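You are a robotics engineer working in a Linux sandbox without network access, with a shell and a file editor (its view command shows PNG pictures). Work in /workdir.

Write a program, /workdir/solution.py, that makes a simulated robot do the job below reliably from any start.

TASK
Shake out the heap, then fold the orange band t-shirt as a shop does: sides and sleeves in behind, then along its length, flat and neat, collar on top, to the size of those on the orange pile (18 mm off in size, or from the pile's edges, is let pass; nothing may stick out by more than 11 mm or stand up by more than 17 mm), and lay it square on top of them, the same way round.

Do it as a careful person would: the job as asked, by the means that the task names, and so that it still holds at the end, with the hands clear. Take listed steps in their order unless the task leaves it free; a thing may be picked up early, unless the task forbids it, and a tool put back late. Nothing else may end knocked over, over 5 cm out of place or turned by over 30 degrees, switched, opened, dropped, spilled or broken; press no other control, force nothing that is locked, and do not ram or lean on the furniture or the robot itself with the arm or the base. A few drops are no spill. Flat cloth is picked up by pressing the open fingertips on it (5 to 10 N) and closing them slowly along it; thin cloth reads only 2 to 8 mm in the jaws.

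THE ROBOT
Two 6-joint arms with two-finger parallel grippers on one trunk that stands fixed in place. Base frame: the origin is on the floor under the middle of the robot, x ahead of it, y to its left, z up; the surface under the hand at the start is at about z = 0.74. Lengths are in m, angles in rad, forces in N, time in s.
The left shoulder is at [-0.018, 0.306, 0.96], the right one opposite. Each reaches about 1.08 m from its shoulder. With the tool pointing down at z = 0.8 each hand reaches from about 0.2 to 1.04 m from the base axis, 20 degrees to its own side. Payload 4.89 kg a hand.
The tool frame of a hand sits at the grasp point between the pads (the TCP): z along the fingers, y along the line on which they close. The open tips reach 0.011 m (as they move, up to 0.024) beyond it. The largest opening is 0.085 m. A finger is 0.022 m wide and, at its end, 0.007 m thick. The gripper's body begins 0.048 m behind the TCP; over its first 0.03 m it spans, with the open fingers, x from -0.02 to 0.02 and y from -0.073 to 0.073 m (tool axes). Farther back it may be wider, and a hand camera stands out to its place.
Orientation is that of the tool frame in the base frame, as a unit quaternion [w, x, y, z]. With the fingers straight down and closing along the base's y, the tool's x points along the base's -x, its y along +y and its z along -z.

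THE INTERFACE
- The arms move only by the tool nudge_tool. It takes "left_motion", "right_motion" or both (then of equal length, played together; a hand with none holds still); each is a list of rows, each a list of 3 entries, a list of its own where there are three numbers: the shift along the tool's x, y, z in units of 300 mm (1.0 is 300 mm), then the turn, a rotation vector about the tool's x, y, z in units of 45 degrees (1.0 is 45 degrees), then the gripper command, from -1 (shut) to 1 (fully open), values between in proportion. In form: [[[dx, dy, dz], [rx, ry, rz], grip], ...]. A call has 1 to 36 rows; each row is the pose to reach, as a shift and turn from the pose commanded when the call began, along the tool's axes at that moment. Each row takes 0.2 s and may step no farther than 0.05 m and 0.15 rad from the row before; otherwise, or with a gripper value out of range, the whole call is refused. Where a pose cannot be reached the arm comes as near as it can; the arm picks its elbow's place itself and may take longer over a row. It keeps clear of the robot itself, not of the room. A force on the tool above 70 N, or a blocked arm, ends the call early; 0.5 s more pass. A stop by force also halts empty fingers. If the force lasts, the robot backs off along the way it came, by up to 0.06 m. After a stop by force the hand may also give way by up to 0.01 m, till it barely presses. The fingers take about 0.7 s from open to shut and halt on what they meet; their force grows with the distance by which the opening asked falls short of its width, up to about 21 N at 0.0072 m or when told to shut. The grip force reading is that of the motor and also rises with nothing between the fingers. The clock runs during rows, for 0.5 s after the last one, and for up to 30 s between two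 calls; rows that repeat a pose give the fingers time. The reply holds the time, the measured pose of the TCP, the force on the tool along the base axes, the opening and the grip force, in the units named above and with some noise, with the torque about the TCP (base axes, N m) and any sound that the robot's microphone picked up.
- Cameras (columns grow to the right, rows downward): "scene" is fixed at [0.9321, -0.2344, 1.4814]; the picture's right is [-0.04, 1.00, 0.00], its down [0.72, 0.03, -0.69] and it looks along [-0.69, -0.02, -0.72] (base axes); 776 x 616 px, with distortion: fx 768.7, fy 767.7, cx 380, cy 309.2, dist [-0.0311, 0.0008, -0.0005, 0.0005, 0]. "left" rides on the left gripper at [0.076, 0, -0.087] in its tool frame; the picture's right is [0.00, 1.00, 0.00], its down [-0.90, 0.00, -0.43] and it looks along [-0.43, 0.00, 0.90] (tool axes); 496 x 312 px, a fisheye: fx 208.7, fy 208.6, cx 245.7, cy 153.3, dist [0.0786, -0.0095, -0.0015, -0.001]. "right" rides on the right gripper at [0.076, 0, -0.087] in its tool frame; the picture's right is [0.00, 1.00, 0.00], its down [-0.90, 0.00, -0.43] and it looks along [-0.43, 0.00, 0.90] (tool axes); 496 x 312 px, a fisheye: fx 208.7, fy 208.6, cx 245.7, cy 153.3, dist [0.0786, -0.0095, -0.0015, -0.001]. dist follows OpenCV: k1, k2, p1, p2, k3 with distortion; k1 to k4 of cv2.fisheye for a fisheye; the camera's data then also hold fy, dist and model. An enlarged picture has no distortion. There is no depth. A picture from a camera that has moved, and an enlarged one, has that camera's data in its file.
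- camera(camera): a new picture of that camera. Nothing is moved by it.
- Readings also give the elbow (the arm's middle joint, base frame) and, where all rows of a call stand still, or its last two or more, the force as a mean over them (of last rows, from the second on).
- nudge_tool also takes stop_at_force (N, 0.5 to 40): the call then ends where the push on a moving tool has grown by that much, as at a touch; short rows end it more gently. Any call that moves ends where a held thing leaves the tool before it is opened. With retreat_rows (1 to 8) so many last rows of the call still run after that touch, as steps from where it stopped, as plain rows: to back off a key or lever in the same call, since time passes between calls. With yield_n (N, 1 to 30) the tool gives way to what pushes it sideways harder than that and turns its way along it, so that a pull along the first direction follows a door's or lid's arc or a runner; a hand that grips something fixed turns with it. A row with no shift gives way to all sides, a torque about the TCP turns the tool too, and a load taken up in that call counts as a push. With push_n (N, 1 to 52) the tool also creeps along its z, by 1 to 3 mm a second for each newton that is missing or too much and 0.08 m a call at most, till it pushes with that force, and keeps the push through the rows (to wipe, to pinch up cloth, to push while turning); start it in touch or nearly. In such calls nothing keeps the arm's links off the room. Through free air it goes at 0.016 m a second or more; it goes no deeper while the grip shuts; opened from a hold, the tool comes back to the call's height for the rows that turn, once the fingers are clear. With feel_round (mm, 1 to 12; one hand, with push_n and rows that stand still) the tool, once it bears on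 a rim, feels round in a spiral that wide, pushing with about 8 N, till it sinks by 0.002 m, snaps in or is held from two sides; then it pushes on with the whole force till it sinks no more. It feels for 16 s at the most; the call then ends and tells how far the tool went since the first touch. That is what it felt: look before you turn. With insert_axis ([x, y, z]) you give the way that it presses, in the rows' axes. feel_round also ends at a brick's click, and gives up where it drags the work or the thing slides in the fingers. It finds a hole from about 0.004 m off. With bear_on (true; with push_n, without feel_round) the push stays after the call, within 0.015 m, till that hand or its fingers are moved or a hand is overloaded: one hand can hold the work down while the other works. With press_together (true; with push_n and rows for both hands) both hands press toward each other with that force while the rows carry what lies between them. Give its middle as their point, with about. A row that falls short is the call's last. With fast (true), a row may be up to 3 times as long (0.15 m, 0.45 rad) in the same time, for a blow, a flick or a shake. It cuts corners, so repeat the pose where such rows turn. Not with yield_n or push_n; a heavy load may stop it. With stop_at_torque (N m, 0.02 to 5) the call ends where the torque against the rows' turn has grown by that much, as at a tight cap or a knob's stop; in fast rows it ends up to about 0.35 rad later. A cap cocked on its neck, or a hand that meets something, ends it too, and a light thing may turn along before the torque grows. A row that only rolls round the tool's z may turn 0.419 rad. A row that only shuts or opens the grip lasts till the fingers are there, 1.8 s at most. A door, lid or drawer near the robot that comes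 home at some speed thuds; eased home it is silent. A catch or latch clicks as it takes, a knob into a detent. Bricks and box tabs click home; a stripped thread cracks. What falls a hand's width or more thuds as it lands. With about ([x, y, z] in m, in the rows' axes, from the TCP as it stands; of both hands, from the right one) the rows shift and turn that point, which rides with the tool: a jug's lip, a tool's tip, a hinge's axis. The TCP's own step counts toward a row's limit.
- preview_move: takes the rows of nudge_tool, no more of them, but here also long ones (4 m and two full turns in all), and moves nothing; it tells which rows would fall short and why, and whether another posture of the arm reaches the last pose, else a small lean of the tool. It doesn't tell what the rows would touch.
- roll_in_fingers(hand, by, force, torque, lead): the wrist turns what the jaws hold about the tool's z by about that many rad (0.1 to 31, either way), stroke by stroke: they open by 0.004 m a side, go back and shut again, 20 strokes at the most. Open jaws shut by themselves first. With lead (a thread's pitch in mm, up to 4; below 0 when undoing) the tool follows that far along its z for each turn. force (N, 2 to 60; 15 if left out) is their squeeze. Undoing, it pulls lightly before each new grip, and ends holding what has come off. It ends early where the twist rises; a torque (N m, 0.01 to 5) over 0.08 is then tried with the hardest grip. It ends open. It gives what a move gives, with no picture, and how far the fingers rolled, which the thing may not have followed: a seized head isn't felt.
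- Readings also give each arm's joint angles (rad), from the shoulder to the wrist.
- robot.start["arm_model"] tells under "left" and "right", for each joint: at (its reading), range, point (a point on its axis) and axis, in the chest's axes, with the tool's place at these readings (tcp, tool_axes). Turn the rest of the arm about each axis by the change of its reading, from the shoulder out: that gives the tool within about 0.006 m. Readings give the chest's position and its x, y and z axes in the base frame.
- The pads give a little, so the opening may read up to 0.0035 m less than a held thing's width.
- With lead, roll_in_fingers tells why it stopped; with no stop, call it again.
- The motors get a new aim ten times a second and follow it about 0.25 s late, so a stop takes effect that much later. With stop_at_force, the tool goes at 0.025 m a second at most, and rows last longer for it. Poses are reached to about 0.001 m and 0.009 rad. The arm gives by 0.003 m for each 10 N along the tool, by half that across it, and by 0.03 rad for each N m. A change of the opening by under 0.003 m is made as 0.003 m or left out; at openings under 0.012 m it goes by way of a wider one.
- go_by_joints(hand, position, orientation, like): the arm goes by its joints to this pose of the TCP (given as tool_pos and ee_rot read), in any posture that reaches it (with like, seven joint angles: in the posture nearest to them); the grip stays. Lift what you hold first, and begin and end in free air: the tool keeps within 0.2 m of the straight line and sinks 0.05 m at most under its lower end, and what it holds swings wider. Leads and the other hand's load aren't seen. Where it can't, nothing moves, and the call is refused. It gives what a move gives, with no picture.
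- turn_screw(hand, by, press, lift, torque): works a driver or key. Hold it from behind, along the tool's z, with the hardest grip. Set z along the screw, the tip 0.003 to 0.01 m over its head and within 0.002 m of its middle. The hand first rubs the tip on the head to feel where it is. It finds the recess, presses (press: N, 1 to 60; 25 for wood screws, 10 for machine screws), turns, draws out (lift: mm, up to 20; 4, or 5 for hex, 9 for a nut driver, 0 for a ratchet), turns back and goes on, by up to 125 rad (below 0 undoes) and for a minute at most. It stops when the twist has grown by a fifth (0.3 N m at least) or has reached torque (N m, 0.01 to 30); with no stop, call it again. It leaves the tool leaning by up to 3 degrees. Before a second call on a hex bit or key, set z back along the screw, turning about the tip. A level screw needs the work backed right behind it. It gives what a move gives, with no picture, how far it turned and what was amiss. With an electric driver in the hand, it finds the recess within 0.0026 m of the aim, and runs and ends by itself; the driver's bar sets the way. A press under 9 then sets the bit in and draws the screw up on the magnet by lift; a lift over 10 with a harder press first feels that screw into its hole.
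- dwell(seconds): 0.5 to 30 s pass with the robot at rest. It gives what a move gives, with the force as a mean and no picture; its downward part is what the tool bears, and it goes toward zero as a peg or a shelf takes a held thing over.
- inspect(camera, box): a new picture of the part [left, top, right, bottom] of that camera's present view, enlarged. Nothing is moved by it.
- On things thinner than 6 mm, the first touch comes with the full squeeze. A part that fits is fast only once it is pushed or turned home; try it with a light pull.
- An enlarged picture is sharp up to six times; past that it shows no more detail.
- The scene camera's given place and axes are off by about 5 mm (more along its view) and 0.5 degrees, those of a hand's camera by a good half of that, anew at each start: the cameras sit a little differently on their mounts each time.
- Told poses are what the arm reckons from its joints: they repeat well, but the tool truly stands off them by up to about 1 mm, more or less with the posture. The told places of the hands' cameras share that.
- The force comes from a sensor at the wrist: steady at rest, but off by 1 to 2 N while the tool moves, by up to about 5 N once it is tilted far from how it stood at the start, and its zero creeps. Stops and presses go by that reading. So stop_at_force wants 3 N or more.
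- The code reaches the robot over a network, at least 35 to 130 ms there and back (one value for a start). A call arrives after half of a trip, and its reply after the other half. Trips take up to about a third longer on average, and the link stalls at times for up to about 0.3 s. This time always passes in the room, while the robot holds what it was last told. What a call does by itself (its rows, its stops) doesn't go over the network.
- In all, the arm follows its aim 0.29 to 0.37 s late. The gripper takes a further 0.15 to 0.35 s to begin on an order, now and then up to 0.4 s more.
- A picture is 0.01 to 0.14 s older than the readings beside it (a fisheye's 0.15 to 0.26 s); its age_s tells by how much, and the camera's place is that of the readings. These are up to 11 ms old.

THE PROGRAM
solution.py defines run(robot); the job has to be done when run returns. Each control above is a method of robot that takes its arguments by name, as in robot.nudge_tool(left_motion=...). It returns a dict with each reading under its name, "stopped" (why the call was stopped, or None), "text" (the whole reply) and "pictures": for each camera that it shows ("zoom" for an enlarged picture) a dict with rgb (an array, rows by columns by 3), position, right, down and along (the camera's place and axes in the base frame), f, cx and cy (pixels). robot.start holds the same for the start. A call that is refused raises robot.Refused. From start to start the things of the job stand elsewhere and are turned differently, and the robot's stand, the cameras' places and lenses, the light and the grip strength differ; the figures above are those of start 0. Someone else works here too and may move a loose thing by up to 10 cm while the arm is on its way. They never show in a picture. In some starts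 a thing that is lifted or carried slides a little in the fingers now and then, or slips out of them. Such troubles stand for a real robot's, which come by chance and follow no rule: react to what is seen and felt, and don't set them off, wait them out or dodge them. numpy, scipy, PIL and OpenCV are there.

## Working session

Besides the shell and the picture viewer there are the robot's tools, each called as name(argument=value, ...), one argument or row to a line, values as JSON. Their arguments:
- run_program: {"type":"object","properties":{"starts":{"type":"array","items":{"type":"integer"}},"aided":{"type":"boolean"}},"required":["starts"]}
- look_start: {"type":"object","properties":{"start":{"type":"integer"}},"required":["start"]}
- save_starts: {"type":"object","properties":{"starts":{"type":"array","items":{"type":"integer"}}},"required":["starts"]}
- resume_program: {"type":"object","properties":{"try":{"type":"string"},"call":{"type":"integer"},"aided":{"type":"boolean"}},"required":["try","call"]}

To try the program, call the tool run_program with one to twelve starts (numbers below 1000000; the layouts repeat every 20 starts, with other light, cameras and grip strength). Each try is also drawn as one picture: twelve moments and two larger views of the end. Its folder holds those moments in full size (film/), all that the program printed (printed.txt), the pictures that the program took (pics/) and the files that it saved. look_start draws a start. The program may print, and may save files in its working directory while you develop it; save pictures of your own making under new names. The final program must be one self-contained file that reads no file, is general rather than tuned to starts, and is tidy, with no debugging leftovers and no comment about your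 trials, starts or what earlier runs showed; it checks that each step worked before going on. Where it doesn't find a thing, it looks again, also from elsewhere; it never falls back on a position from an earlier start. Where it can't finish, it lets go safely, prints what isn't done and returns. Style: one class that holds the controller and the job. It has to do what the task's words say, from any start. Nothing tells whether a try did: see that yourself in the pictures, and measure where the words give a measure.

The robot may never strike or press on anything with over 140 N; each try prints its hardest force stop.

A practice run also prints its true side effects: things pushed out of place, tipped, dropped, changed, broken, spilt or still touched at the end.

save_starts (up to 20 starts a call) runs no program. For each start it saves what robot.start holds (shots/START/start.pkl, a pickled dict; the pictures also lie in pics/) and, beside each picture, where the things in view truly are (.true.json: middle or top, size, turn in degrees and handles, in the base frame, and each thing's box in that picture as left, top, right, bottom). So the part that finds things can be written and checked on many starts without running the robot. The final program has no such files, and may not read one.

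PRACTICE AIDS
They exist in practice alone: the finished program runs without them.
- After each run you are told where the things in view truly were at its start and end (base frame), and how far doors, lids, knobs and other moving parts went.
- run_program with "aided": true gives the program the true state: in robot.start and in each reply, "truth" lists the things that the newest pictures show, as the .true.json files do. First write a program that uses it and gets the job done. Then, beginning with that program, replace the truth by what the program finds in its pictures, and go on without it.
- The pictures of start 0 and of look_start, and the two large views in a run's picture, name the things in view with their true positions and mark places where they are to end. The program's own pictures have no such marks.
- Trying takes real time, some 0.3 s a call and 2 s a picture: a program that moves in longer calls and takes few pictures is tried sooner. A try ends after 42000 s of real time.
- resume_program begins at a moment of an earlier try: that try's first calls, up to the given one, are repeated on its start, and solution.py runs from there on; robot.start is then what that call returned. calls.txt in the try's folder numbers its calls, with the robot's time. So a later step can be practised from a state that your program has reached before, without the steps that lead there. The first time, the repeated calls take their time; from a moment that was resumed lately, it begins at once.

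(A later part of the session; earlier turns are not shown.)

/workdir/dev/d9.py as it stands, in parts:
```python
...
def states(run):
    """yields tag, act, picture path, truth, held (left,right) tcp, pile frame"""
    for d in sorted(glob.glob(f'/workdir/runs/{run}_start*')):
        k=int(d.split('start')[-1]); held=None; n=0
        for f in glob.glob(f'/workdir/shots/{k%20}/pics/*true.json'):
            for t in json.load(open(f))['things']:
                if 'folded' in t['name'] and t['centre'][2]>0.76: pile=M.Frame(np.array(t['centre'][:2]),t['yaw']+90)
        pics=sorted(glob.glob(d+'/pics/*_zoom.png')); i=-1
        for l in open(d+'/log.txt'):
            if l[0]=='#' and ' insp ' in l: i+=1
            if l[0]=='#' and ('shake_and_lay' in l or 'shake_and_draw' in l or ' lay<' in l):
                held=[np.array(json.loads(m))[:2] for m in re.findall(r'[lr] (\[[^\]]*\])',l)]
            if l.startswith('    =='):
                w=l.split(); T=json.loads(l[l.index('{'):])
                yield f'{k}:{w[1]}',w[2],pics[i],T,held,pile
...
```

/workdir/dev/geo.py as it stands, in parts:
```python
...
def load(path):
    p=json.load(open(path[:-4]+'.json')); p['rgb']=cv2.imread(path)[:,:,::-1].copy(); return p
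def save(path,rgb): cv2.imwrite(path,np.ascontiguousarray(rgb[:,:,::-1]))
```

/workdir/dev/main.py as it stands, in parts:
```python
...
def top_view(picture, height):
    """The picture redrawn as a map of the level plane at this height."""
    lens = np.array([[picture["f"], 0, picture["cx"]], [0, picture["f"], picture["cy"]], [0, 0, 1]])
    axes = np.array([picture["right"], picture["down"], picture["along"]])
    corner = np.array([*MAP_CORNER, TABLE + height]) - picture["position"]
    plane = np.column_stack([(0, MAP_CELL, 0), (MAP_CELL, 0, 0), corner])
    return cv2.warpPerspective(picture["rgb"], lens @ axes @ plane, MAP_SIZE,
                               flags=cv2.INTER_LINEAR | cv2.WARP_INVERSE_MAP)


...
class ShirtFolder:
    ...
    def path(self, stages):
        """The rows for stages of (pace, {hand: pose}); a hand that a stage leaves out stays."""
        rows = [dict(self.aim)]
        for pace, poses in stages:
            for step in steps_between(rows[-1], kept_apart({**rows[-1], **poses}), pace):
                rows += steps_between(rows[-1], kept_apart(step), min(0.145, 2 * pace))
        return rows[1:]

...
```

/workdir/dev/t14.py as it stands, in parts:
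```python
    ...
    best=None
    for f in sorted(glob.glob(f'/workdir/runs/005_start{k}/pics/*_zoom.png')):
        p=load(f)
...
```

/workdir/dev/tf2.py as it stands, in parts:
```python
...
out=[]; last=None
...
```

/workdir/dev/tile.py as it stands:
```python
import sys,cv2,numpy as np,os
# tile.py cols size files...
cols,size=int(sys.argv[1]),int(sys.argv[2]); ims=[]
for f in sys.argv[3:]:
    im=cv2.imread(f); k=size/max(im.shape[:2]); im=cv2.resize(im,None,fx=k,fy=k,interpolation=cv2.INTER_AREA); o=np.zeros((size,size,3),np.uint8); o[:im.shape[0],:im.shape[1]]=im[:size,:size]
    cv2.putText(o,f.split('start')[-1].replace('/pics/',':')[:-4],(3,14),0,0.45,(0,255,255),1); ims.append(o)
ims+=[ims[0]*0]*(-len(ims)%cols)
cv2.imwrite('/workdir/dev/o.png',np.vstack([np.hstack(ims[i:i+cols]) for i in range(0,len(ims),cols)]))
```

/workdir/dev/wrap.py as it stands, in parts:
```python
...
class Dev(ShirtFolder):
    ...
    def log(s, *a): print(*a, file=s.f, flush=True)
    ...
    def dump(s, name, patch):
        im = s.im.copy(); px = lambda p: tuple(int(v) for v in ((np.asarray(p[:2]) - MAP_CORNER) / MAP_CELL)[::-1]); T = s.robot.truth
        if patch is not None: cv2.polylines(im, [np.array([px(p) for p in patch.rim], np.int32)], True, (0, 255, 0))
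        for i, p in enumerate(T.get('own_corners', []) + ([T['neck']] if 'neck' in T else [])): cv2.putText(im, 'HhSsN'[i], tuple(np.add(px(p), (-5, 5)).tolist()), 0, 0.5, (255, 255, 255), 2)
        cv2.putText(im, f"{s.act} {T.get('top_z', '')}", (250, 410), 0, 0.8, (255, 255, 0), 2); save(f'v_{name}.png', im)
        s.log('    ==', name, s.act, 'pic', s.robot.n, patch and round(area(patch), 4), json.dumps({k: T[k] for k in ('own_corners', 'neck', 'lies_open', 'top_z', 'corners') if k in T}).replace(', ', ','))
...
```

View /workdir/dev/o.png

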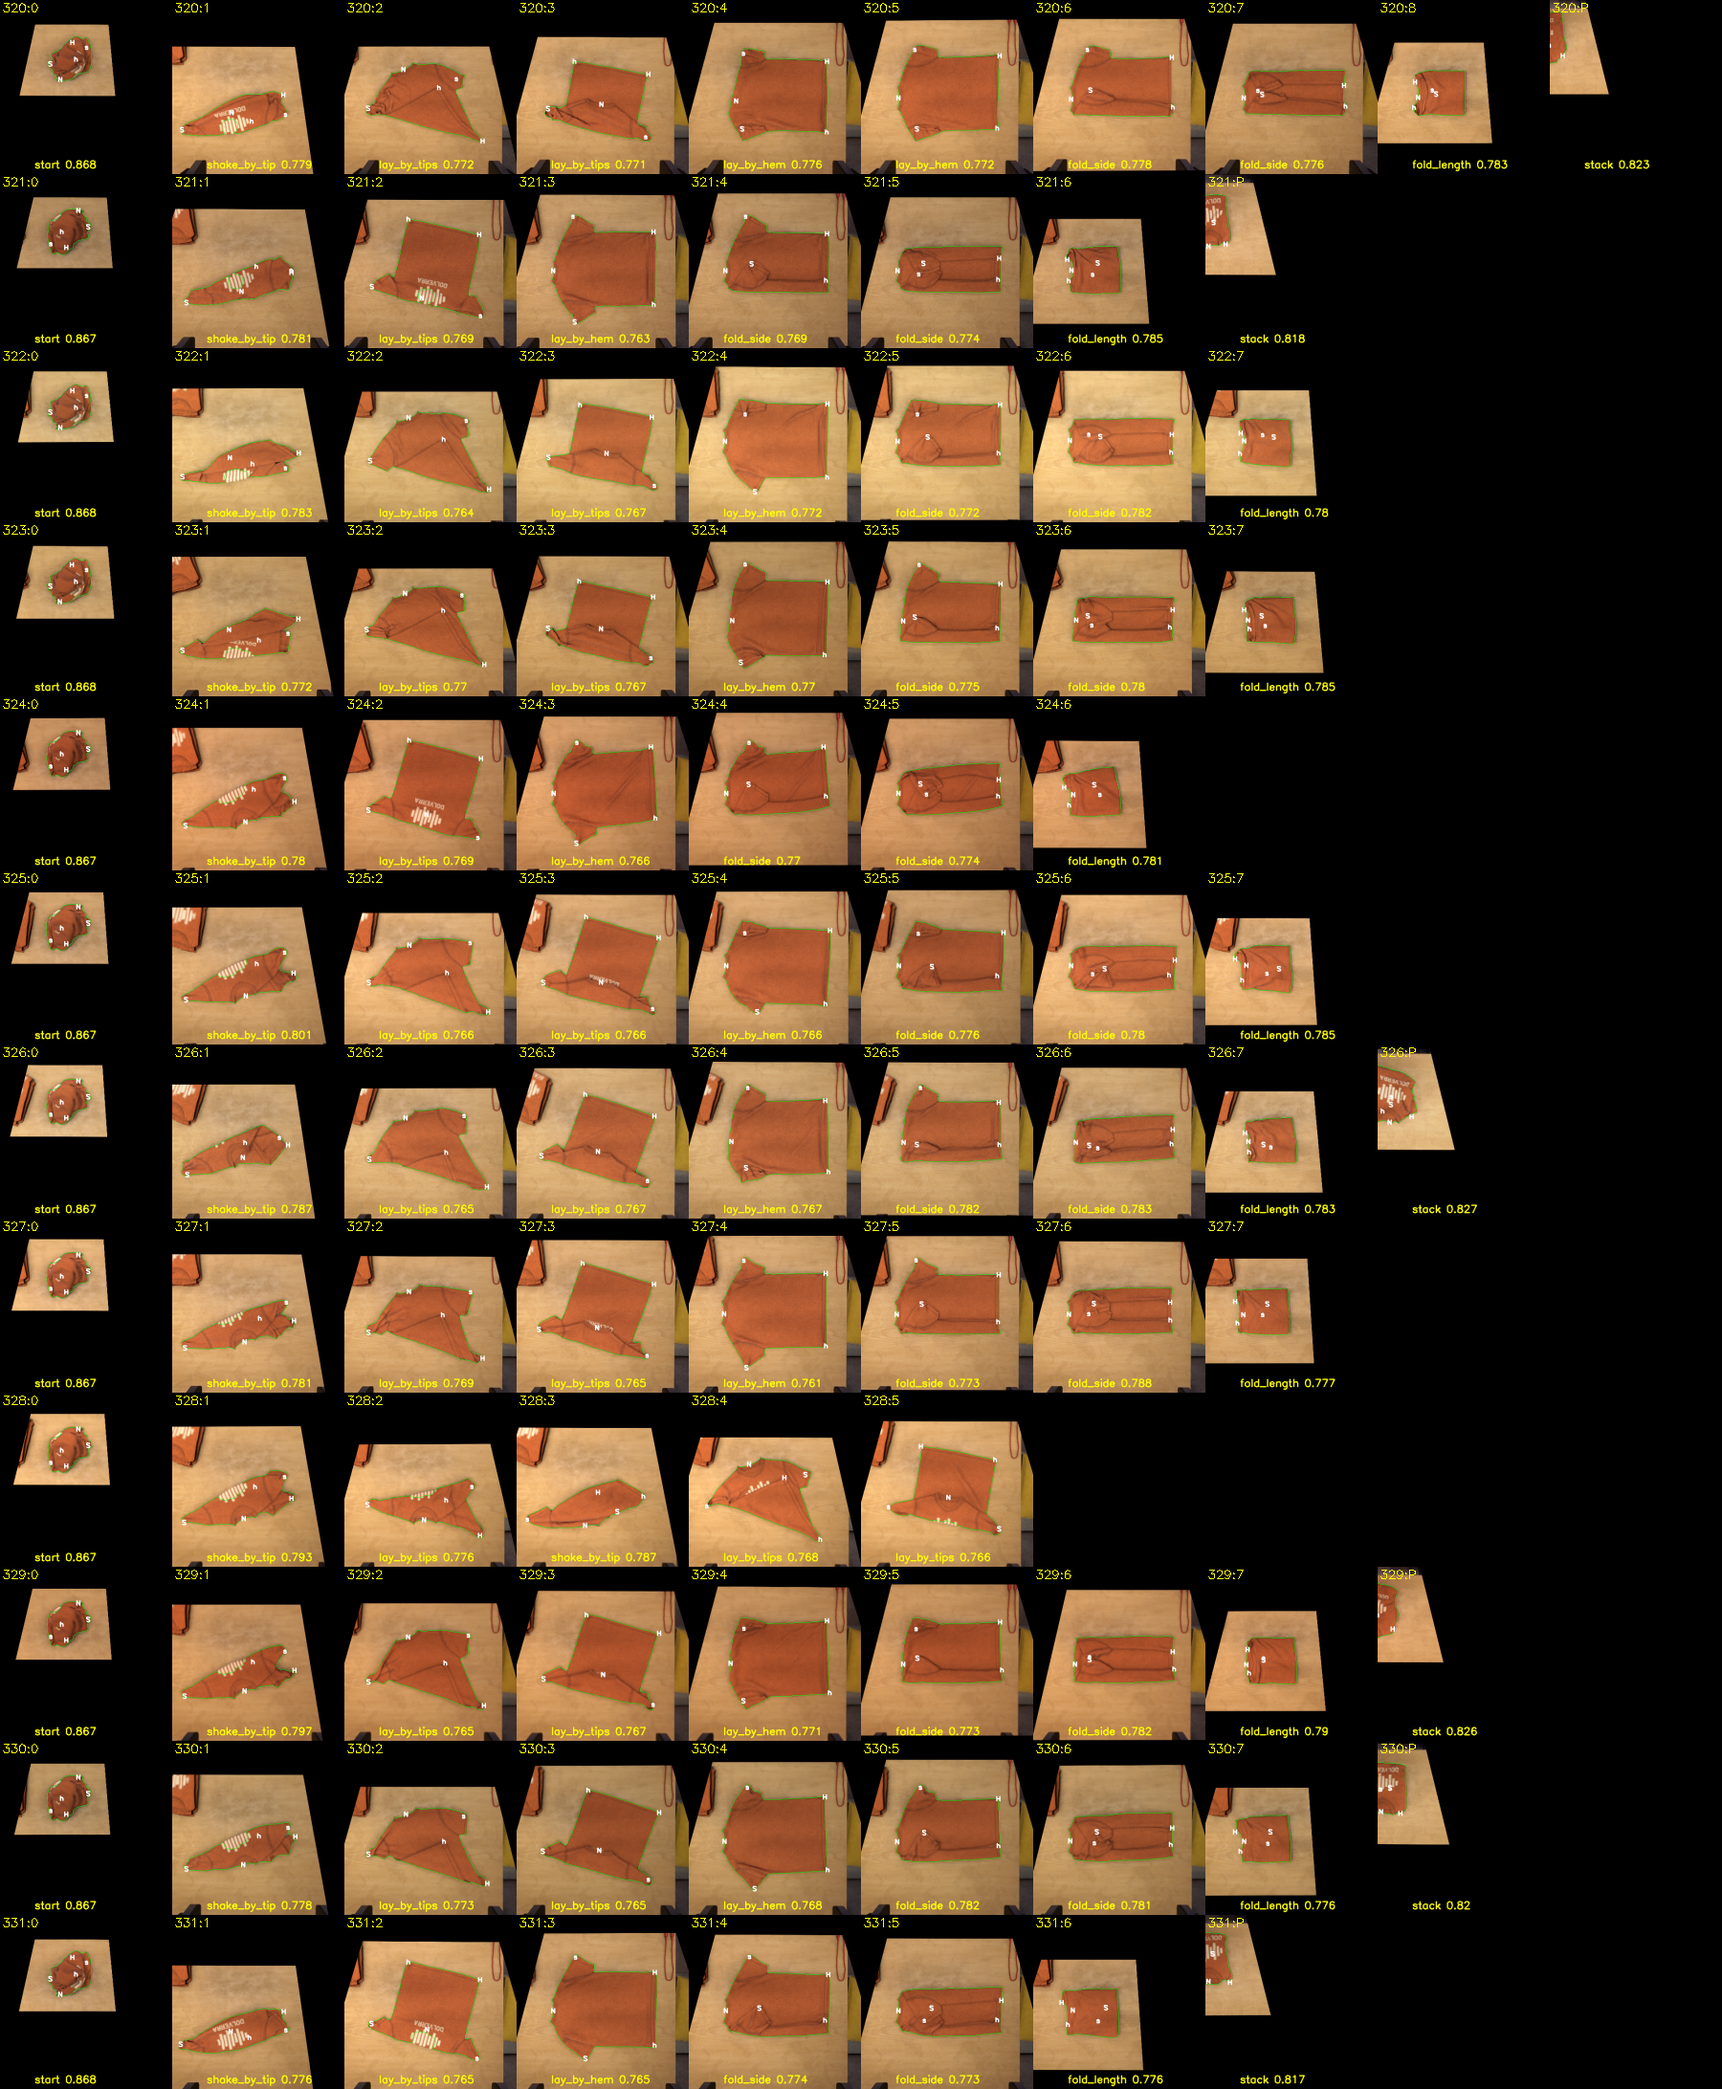

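```bash
cd /workdir && cat > dev/crop.py <<'EOF'
import sys,cv2,numpy as np,glob,re,json
sys.path.insert(0,'/workdir/dev')
from geo import load,save
import main as M
# crop.py run act cols halfx halfy height [ks]: fine maps of every survey after this act
run,act,cols,hx,hy,h=sys.argv[1],sys.argv[2],int(sys.argv[3]),float(sys.argv[4]),float(sys.argv[5]),float(sys.argv[6]); cell=float(sys.argv[7]) if len(sys.argv)>7 else 0.001; out=[]
def fine(p,c,h):
    lens=np.array([[p["f"],0,p["cx"]],[0,p["f"],p["cy"]],[0,0,1]]); axes=np.array([p["right"],p["down"],p["along"]])
    corner=np.array([c[0]-hx,c[1]-hy,0.74+h])-p["position"]; plane=np.column_stack([(0,cell,0),(cell,0,0),corner])
    return cv2.warpPerspective(p["rgb"],lens@axes@plane,(int(2*hy/cell),int(2*hx/cell)),flags=cv2.INTER_CUBIC|cv2.WARP_INVERSE_MAP)
for d in sorted(glob.glob(f'/workdir/runs/{run}_start*')):
    pics=sorted(glob.glob(d+'/pics/*_zoom.png')); i=-1; last=None
    for l in open(d+'/log.txt'):
        if l[0]=='#' and ' insp ' in l: i+=1
        if l.startswith('    ==') and l.split()[2]==act: last=pics[i],json.loads(l[l.index('{'):]),l.split()[1]
    if not last: continue
    f,T,n=last; c=np.mean(T['corners'],0); im=fine(load(f),c,h)
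    for j,p in enumerate(T['own_corners']+[T['neck']]): 
        q=(int((p[1]-c[1]+hy)/cell),int((p[0]-c[0]+hx)/cell)); cv2.circle(im,q,2,(255,255,255),-1); cv2.putText(im,'HhSsN'[j]+str(round(1000*(p[2]-0.74))),(q[0]+4,q[1]),0,0.4,(255,255,255),1)
    cv2.putText(im,f"{d[-3:]}:{n} top {1000*(T['top_z']-0.74):.0f}",(3,14),0,0.5,(255,255,0),1); out.append(im)
out+=[out[0]*0]*(-len(out)%cols); save('/workdir/dev/o.png',np.vstack([np.hstack(out[i:i+cols]) for i in range(0,len(out),cols)]))
EOF
python3 dev/crop.py 012 fold_side 4 0.14 0.27 0.006 0.0011; cp dev/o.png /tmp/a.png;  python3 dev/crop.py 012 fold_length 6 0.15 0.16 0.012; cp dev/o.png /tmp/b.png; ls runs/012_start322/film runs/012_start321/*.png; grep -h cfg runs/012_start*/log.txt
```

```text
runs/012_start321/film.png
runs/012_start321/v_0.png
runs/012_start321/v_1.png
runs/012_start321/v_2.png
runs/012_start321/v_3.png
runs/012_start321/v_4.png
runs/012_start321/v_5.png
runs/012_start321/v_6.png
runs/012_start321/v_P.png
runs/012_start321/v_h1.png
runs/012_start321/v_h2.png
runs/012_start321/v_o90.png
runs/012_start321/v_top.png

runs/012_start322/film:
00_0s.png
01_19s.png
02_40s.png
03_60s.png
04_79s.png
05_101s.png
06_112s.png
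07_139s.png
08_167s.png
09_197s.png
10_231s.png
11_269s.png
cfg {'SWING': (0.11, -0.48, 0.11), 'BITE': 0.024, 'FOLD_LEAN': 0, 'SWEEP': 0, 'EDGE_BITE': 0.035, 'EDGE_STEP': 0.004, 'LAY_LEAN': 10, 'FLAWS': (0.03, 0.12, 0.03)}
cfg {'SWING': (0.05, -0.52, 0.05), 'BITE': 0.03, 'FOLD_LEAN': 0, 'SWEEP': 0, 'EDGE_BITE': 0.048, 'EDGE_STEP': 0.007, 'LAY_LEAN': 10, 'FLAWS': (0.03, 0.12, 0.03)}
cfg {'SWING': (0.075, -0.5, 0.075), 'BITE': 0.024, 'FOLD_LEAN': 25, 'SWEEP': 0, 'EDGE_BITE': 0.048, 'EDGE_STEP': 0.004, 'LAY_LEAN': 30, 'FLAWS': (0.03, 0.12, 0.03)}
cfg {'SWING': (0.11, -0.48, 0.11), 'BITE': 0.03, 'FOLD_LEAN': 25, 'SWEEP': 0, 'EDGE_BITE': 0.048, 'EDGE_STEP': 0.007, 'LAY_LEAN': 30, 'FLAWS': (0.03, 0.12, 0.03)}
cfg {'SWING': (0.05, -0.52, 0.05), 'BITE': 0.024, 'FOLD_LEAN': 0, 'SWEEP': 0.03, 'EDGE_BITE': 0.035, 'EDGE_STEP': 0.004, 'LAY_LEAN': 10, 'FLAWS': (0.03, 0.12, 0.03)}
cfg {'SWING': (0.075, -0.5, 0.075), 'BITE': 0.03, 'FOLD_LEAN': 0, 'SWEEP': 0.03, 'EDGE_BITE': 0.035, 'EDGE_STEP': 0.007, 'LAY_LEAN': 10, 'FLAWS': (0.03, 0.12, 0.03)}
cfg {'SWING': (0.11, -0.48, 0.11), 'BITE': 0.024, 'FOLD_LEAN': 25, 'SWEEP': 0.03, 'EDGE_BITE': 0.035, 'EDGE_STEP': 0.004, 'LAY_LEAN': 30, 'FLAWS': (0.03, 0.12, 0.03)}
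cfg {'SWING': (0.05, -0.52, 0.05), 'BITE': 0.03, 'FOLD_LEAN': 25, 'SWEEP': 0.03, 'EDGE_BITE': 0.048, 'EDGE_STEP': 0.007, 'LAY_LEAN': 30, 'FLAWS': (0.03, 0.12, 0.03)}
cfg {'SWING': (0.075, -0.5, 0.075), 'BITE': 0.024, 'FOLD_LEAN': 0, 'SWEEP': 0.03, 'EDGE_BITE': 0.048, 'EDGE_STEP': 0.004, 'LAY_LEAN': 10, 'FLAWS': (0.03, 0.12, 0.03)}
cfg {'SWING': (0.11, -0.48, 0.11), 'BITE': 0.03, 'FOLD_LEAN': 0, 'SWEEP': 0.03, 'EDGE_BITE': 0.048, 'EDGE_STEP': 0.007, 'LAY_LEAN': 10, 'FLAWS': (0.03, 0.12, 0.03)}
cfg {'SWING': (0.05, -0.52, 0.05), 'BITE': 0.024, 'FOLD_LEAN': 25, 'SWEEP': 0, 'EDGE_BITE': 0.035, 'EDGE_STEP': 0.004, 'LAY_LEAN': 30, 'FLAWS': (0.03, 0.12, 0.03)}
cfg {'SWING': (0.075, -0.5, 0.075), 'BITE': 0.03, 'FOLD_LEAN': 25, 'SWEEP': 0, 'EDGE_BITE': 0.035, 'EDGE_STEP': 0.007, 'LAY_LEAN': 30, 'FLAWS': (0.03, 0.12, 0.03)}
```

View /tmp/a.png

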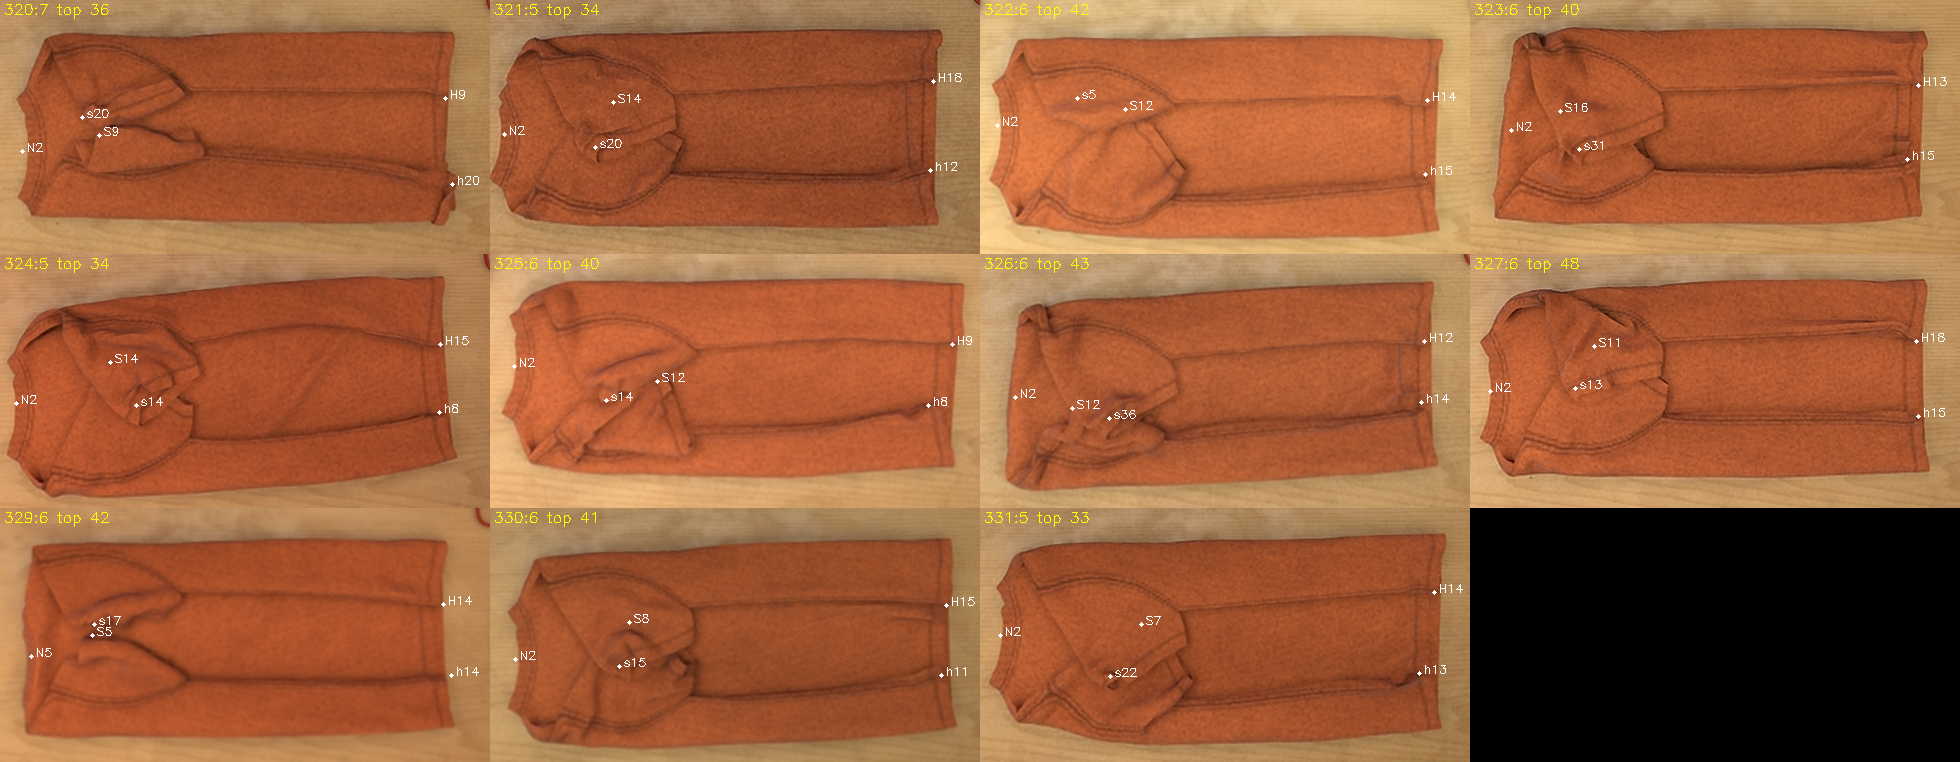

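View /tmp/b.png

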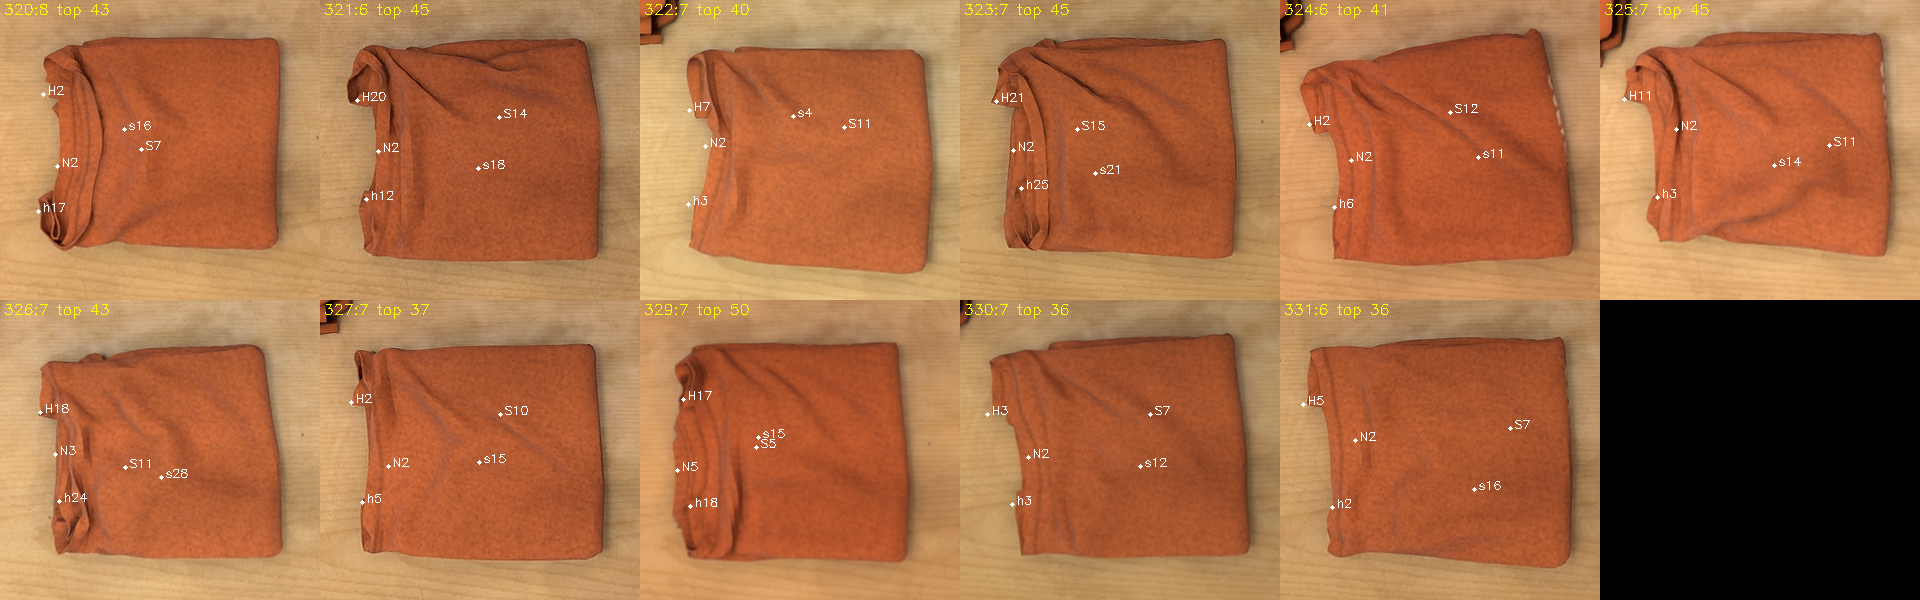

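```bash
cd /workdir && python3 dev/tile.py 6 325 $(for k in 320 321 326 329 330 331; do ls runs/012_start$k/v_top.png; done; for k in 320 321 326 329 330 331; do ls runs/012_start$k/v_o90.png; done;  for k in 320 321 322 323 324 325 326 327 329 330 331; do ls runs/012_start$k/v_h[12].png 2>/dev/null; done)
```

```text
(no output)
```

View /workdir/dev/o.png

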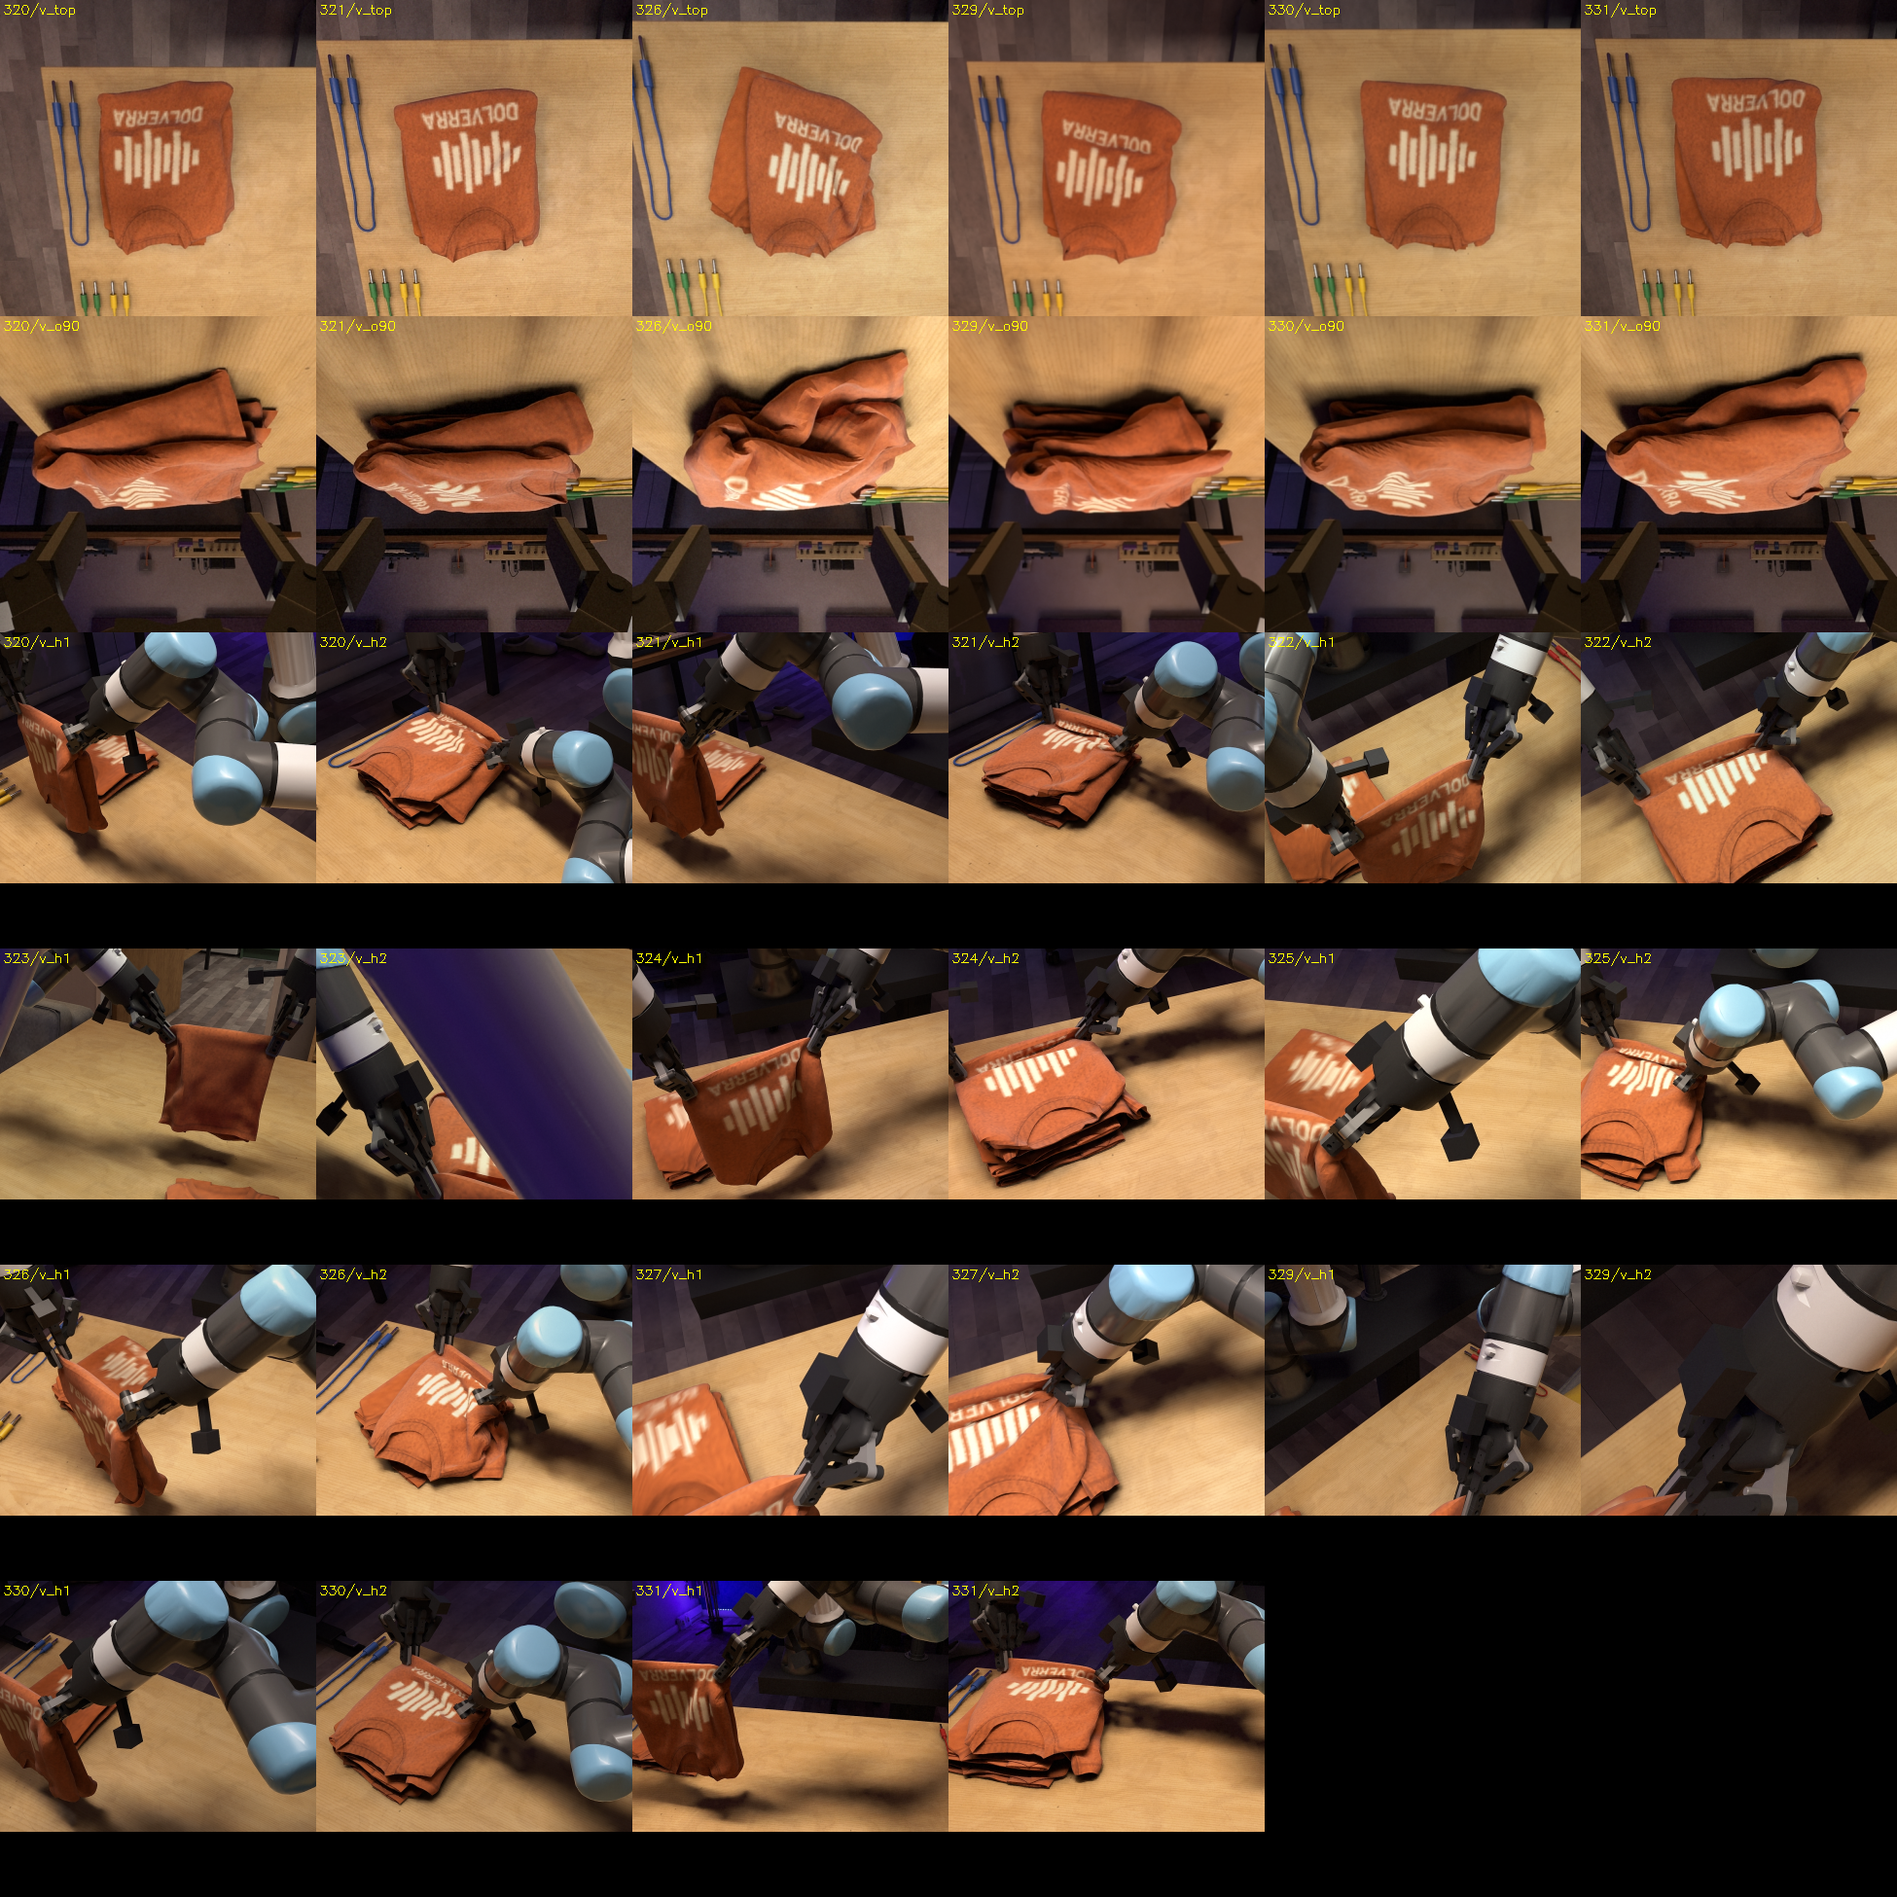

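```bash
cd /workdir && python3 - <<'EOF'
import cv2,numpy as np,glob
ims=[cv2.resize(cv2.imread(f'runs/012_start{k}/v_o90.png')[::-1,::-1][150:430],None,fx=1.3,fy=1.3,interpolation=cv2.INTER_CUBIC) for k in (320,321,329,330,331,326)]
cv2.imwrite('dev/o.png',np.vstack([np.hstack(ims[:3]),np.hstack(ims[3:])]))
EOF
grep -h "held" runs/012_start330/log.txt | cut -c1-900; grep -A14 "== 7 fold_length" runs/012_start330/log.txt | cut -c1-220
```

```text
    held {"name": "orange band t-shirt","centre": [0.652,-0.518,0.946],"corners": [[0.597,-0.616,0.823],[0.655,-0.624,0.997],[0.697,-0.411,0.867],[0.636,-0.417,0.824]],"top_z": 1.059,"own_corners": [[0.66,-0.453,0.808],[0.634,-0.582,0.816],[0.663,-0.492,0.94],[0.641,-0.534,0.931]],"lies_open": 0.08,"neck": [0.673,-0.515,0.824]}
    held {"name": "orange band t-shirt","centre": [0.449,-0.63,0.794],"corners": [[0.376,-0.537,0.788],[0.347,-0.743,0.809],[0.567,-0.717,0.794],[0.565,-0.524,0.769]],"top_z": 0.824,"own_corners": [[0.577,-0.555,0.787],[0.558,-0.683,0.788],[0.457,-0.605,0.797],[0.462,-0.646,0.792]],"lies_open": 0.25,"neck": [0.568,-0.645,0.783]}
    == 7 fold_length pic 71 0.0503 {"own_corners": [[0.663,-0.522,0.743],[0.753,-0.497,0.743],[0.663,-0.359,0.747],[0.715,-0.369,0.752]],"neck": [0.706,-0.481,0.742],"lies_open": 0.29,"top_z": 0.776,"corners": [[0.581,-0
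    CHECK FAILED the folded shirt is not the size of the pile
#72 [5680] t=131.8 nudg hover<look_down(4)  l [0.501,0.2,1.01] F[0.0,-0.3,0.3] w0.0848 | r [0.54,-0.647,1.199] F[0.6,0.6,0.4] w0.0848
#73 [5681] t=131.8 insp picture<picture(0)  
    pile [-3.  1.] -0.3 [0.206 0.229] shift [-0.0001 -0.001   0.    ]
#74 [5686] t=133.5 nudg hover<stack(4)  l [0.5,0.201,1.01] F[-0.1,-0.3,0.4] w0.0848 | r [0.66,-0.26,1.05] F[0.0,0.6,0.0] w0.0848
#75 [5722] t=135.8 nudg pinch<pinch_pair(8)  l [0.596,-0.285,0.768] F[1.0,1.4,3.2] w0.0516 | r [0.788,-0.269,0.767] F[0.6,-0.1,3.0] w0.0521
#76 [5833] t=138.0 nudg pinch<pinch_pair(7)  l [0.596,-0.301,0.771] F[0.8,1.5,4.0] w0.0081 | r [0.789,-0.285,0.77] F[-0.6,1.7,5.8] w0.0073
#77 [6168] t=144.7 nudg stack<stack(25)  l [0.659,-0.419,1.053] F[0.2,-1.4,-0.8] w0.0073 | r [0.637,-0.619,1.052] F[0.8,1.2,0.0] w0.0065
#78 [6172] t=144.7 insp scene<still_holding(0)  
    held {"name": "orange band t-shirt","centre": [0.652,-0.518,0.946],"corners": [[0.597,-0.616,0.823],[0.655,-0.624,0.997],[0.697,-0.411,0.867],[0.636,-0.417,0.824]],"top_z": 1.059,"own_corners": [[0.66,-0.453,0.808],[
#79 [6355] t=148.5 nudg stack<stack(15)  l [0.394,-0.537,0.817] F[0.2,-2.6,-0.6] w0.0073 | r [0.349,-0.734,0.815] F[1.0,1.6,0.6] w0.0065
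#80 [6362] t=148.5 insp scene<still_holding(0)  
    held {"name": "orange band t-shirt","centre": [0.449,-0.63,0.794],"corners": [[0.376,-0.537,0.788],[0.347,-0.743,0.809],[0.567,-0.717,0.794],[0.565,-0.524,0.769]],"top_z": 0.824,"own_corners": [[0.577,-0.555,0.787],[
#81 [6498] t=151.2 nudg let_go<stack(6)  l [0.363,-0.536,0.845] F[-0.9,-2.6,-3.0] w0.0505 | r [0.321,-0.731,0.853] F[-0.4,0.5,-0.1] w0.05
```

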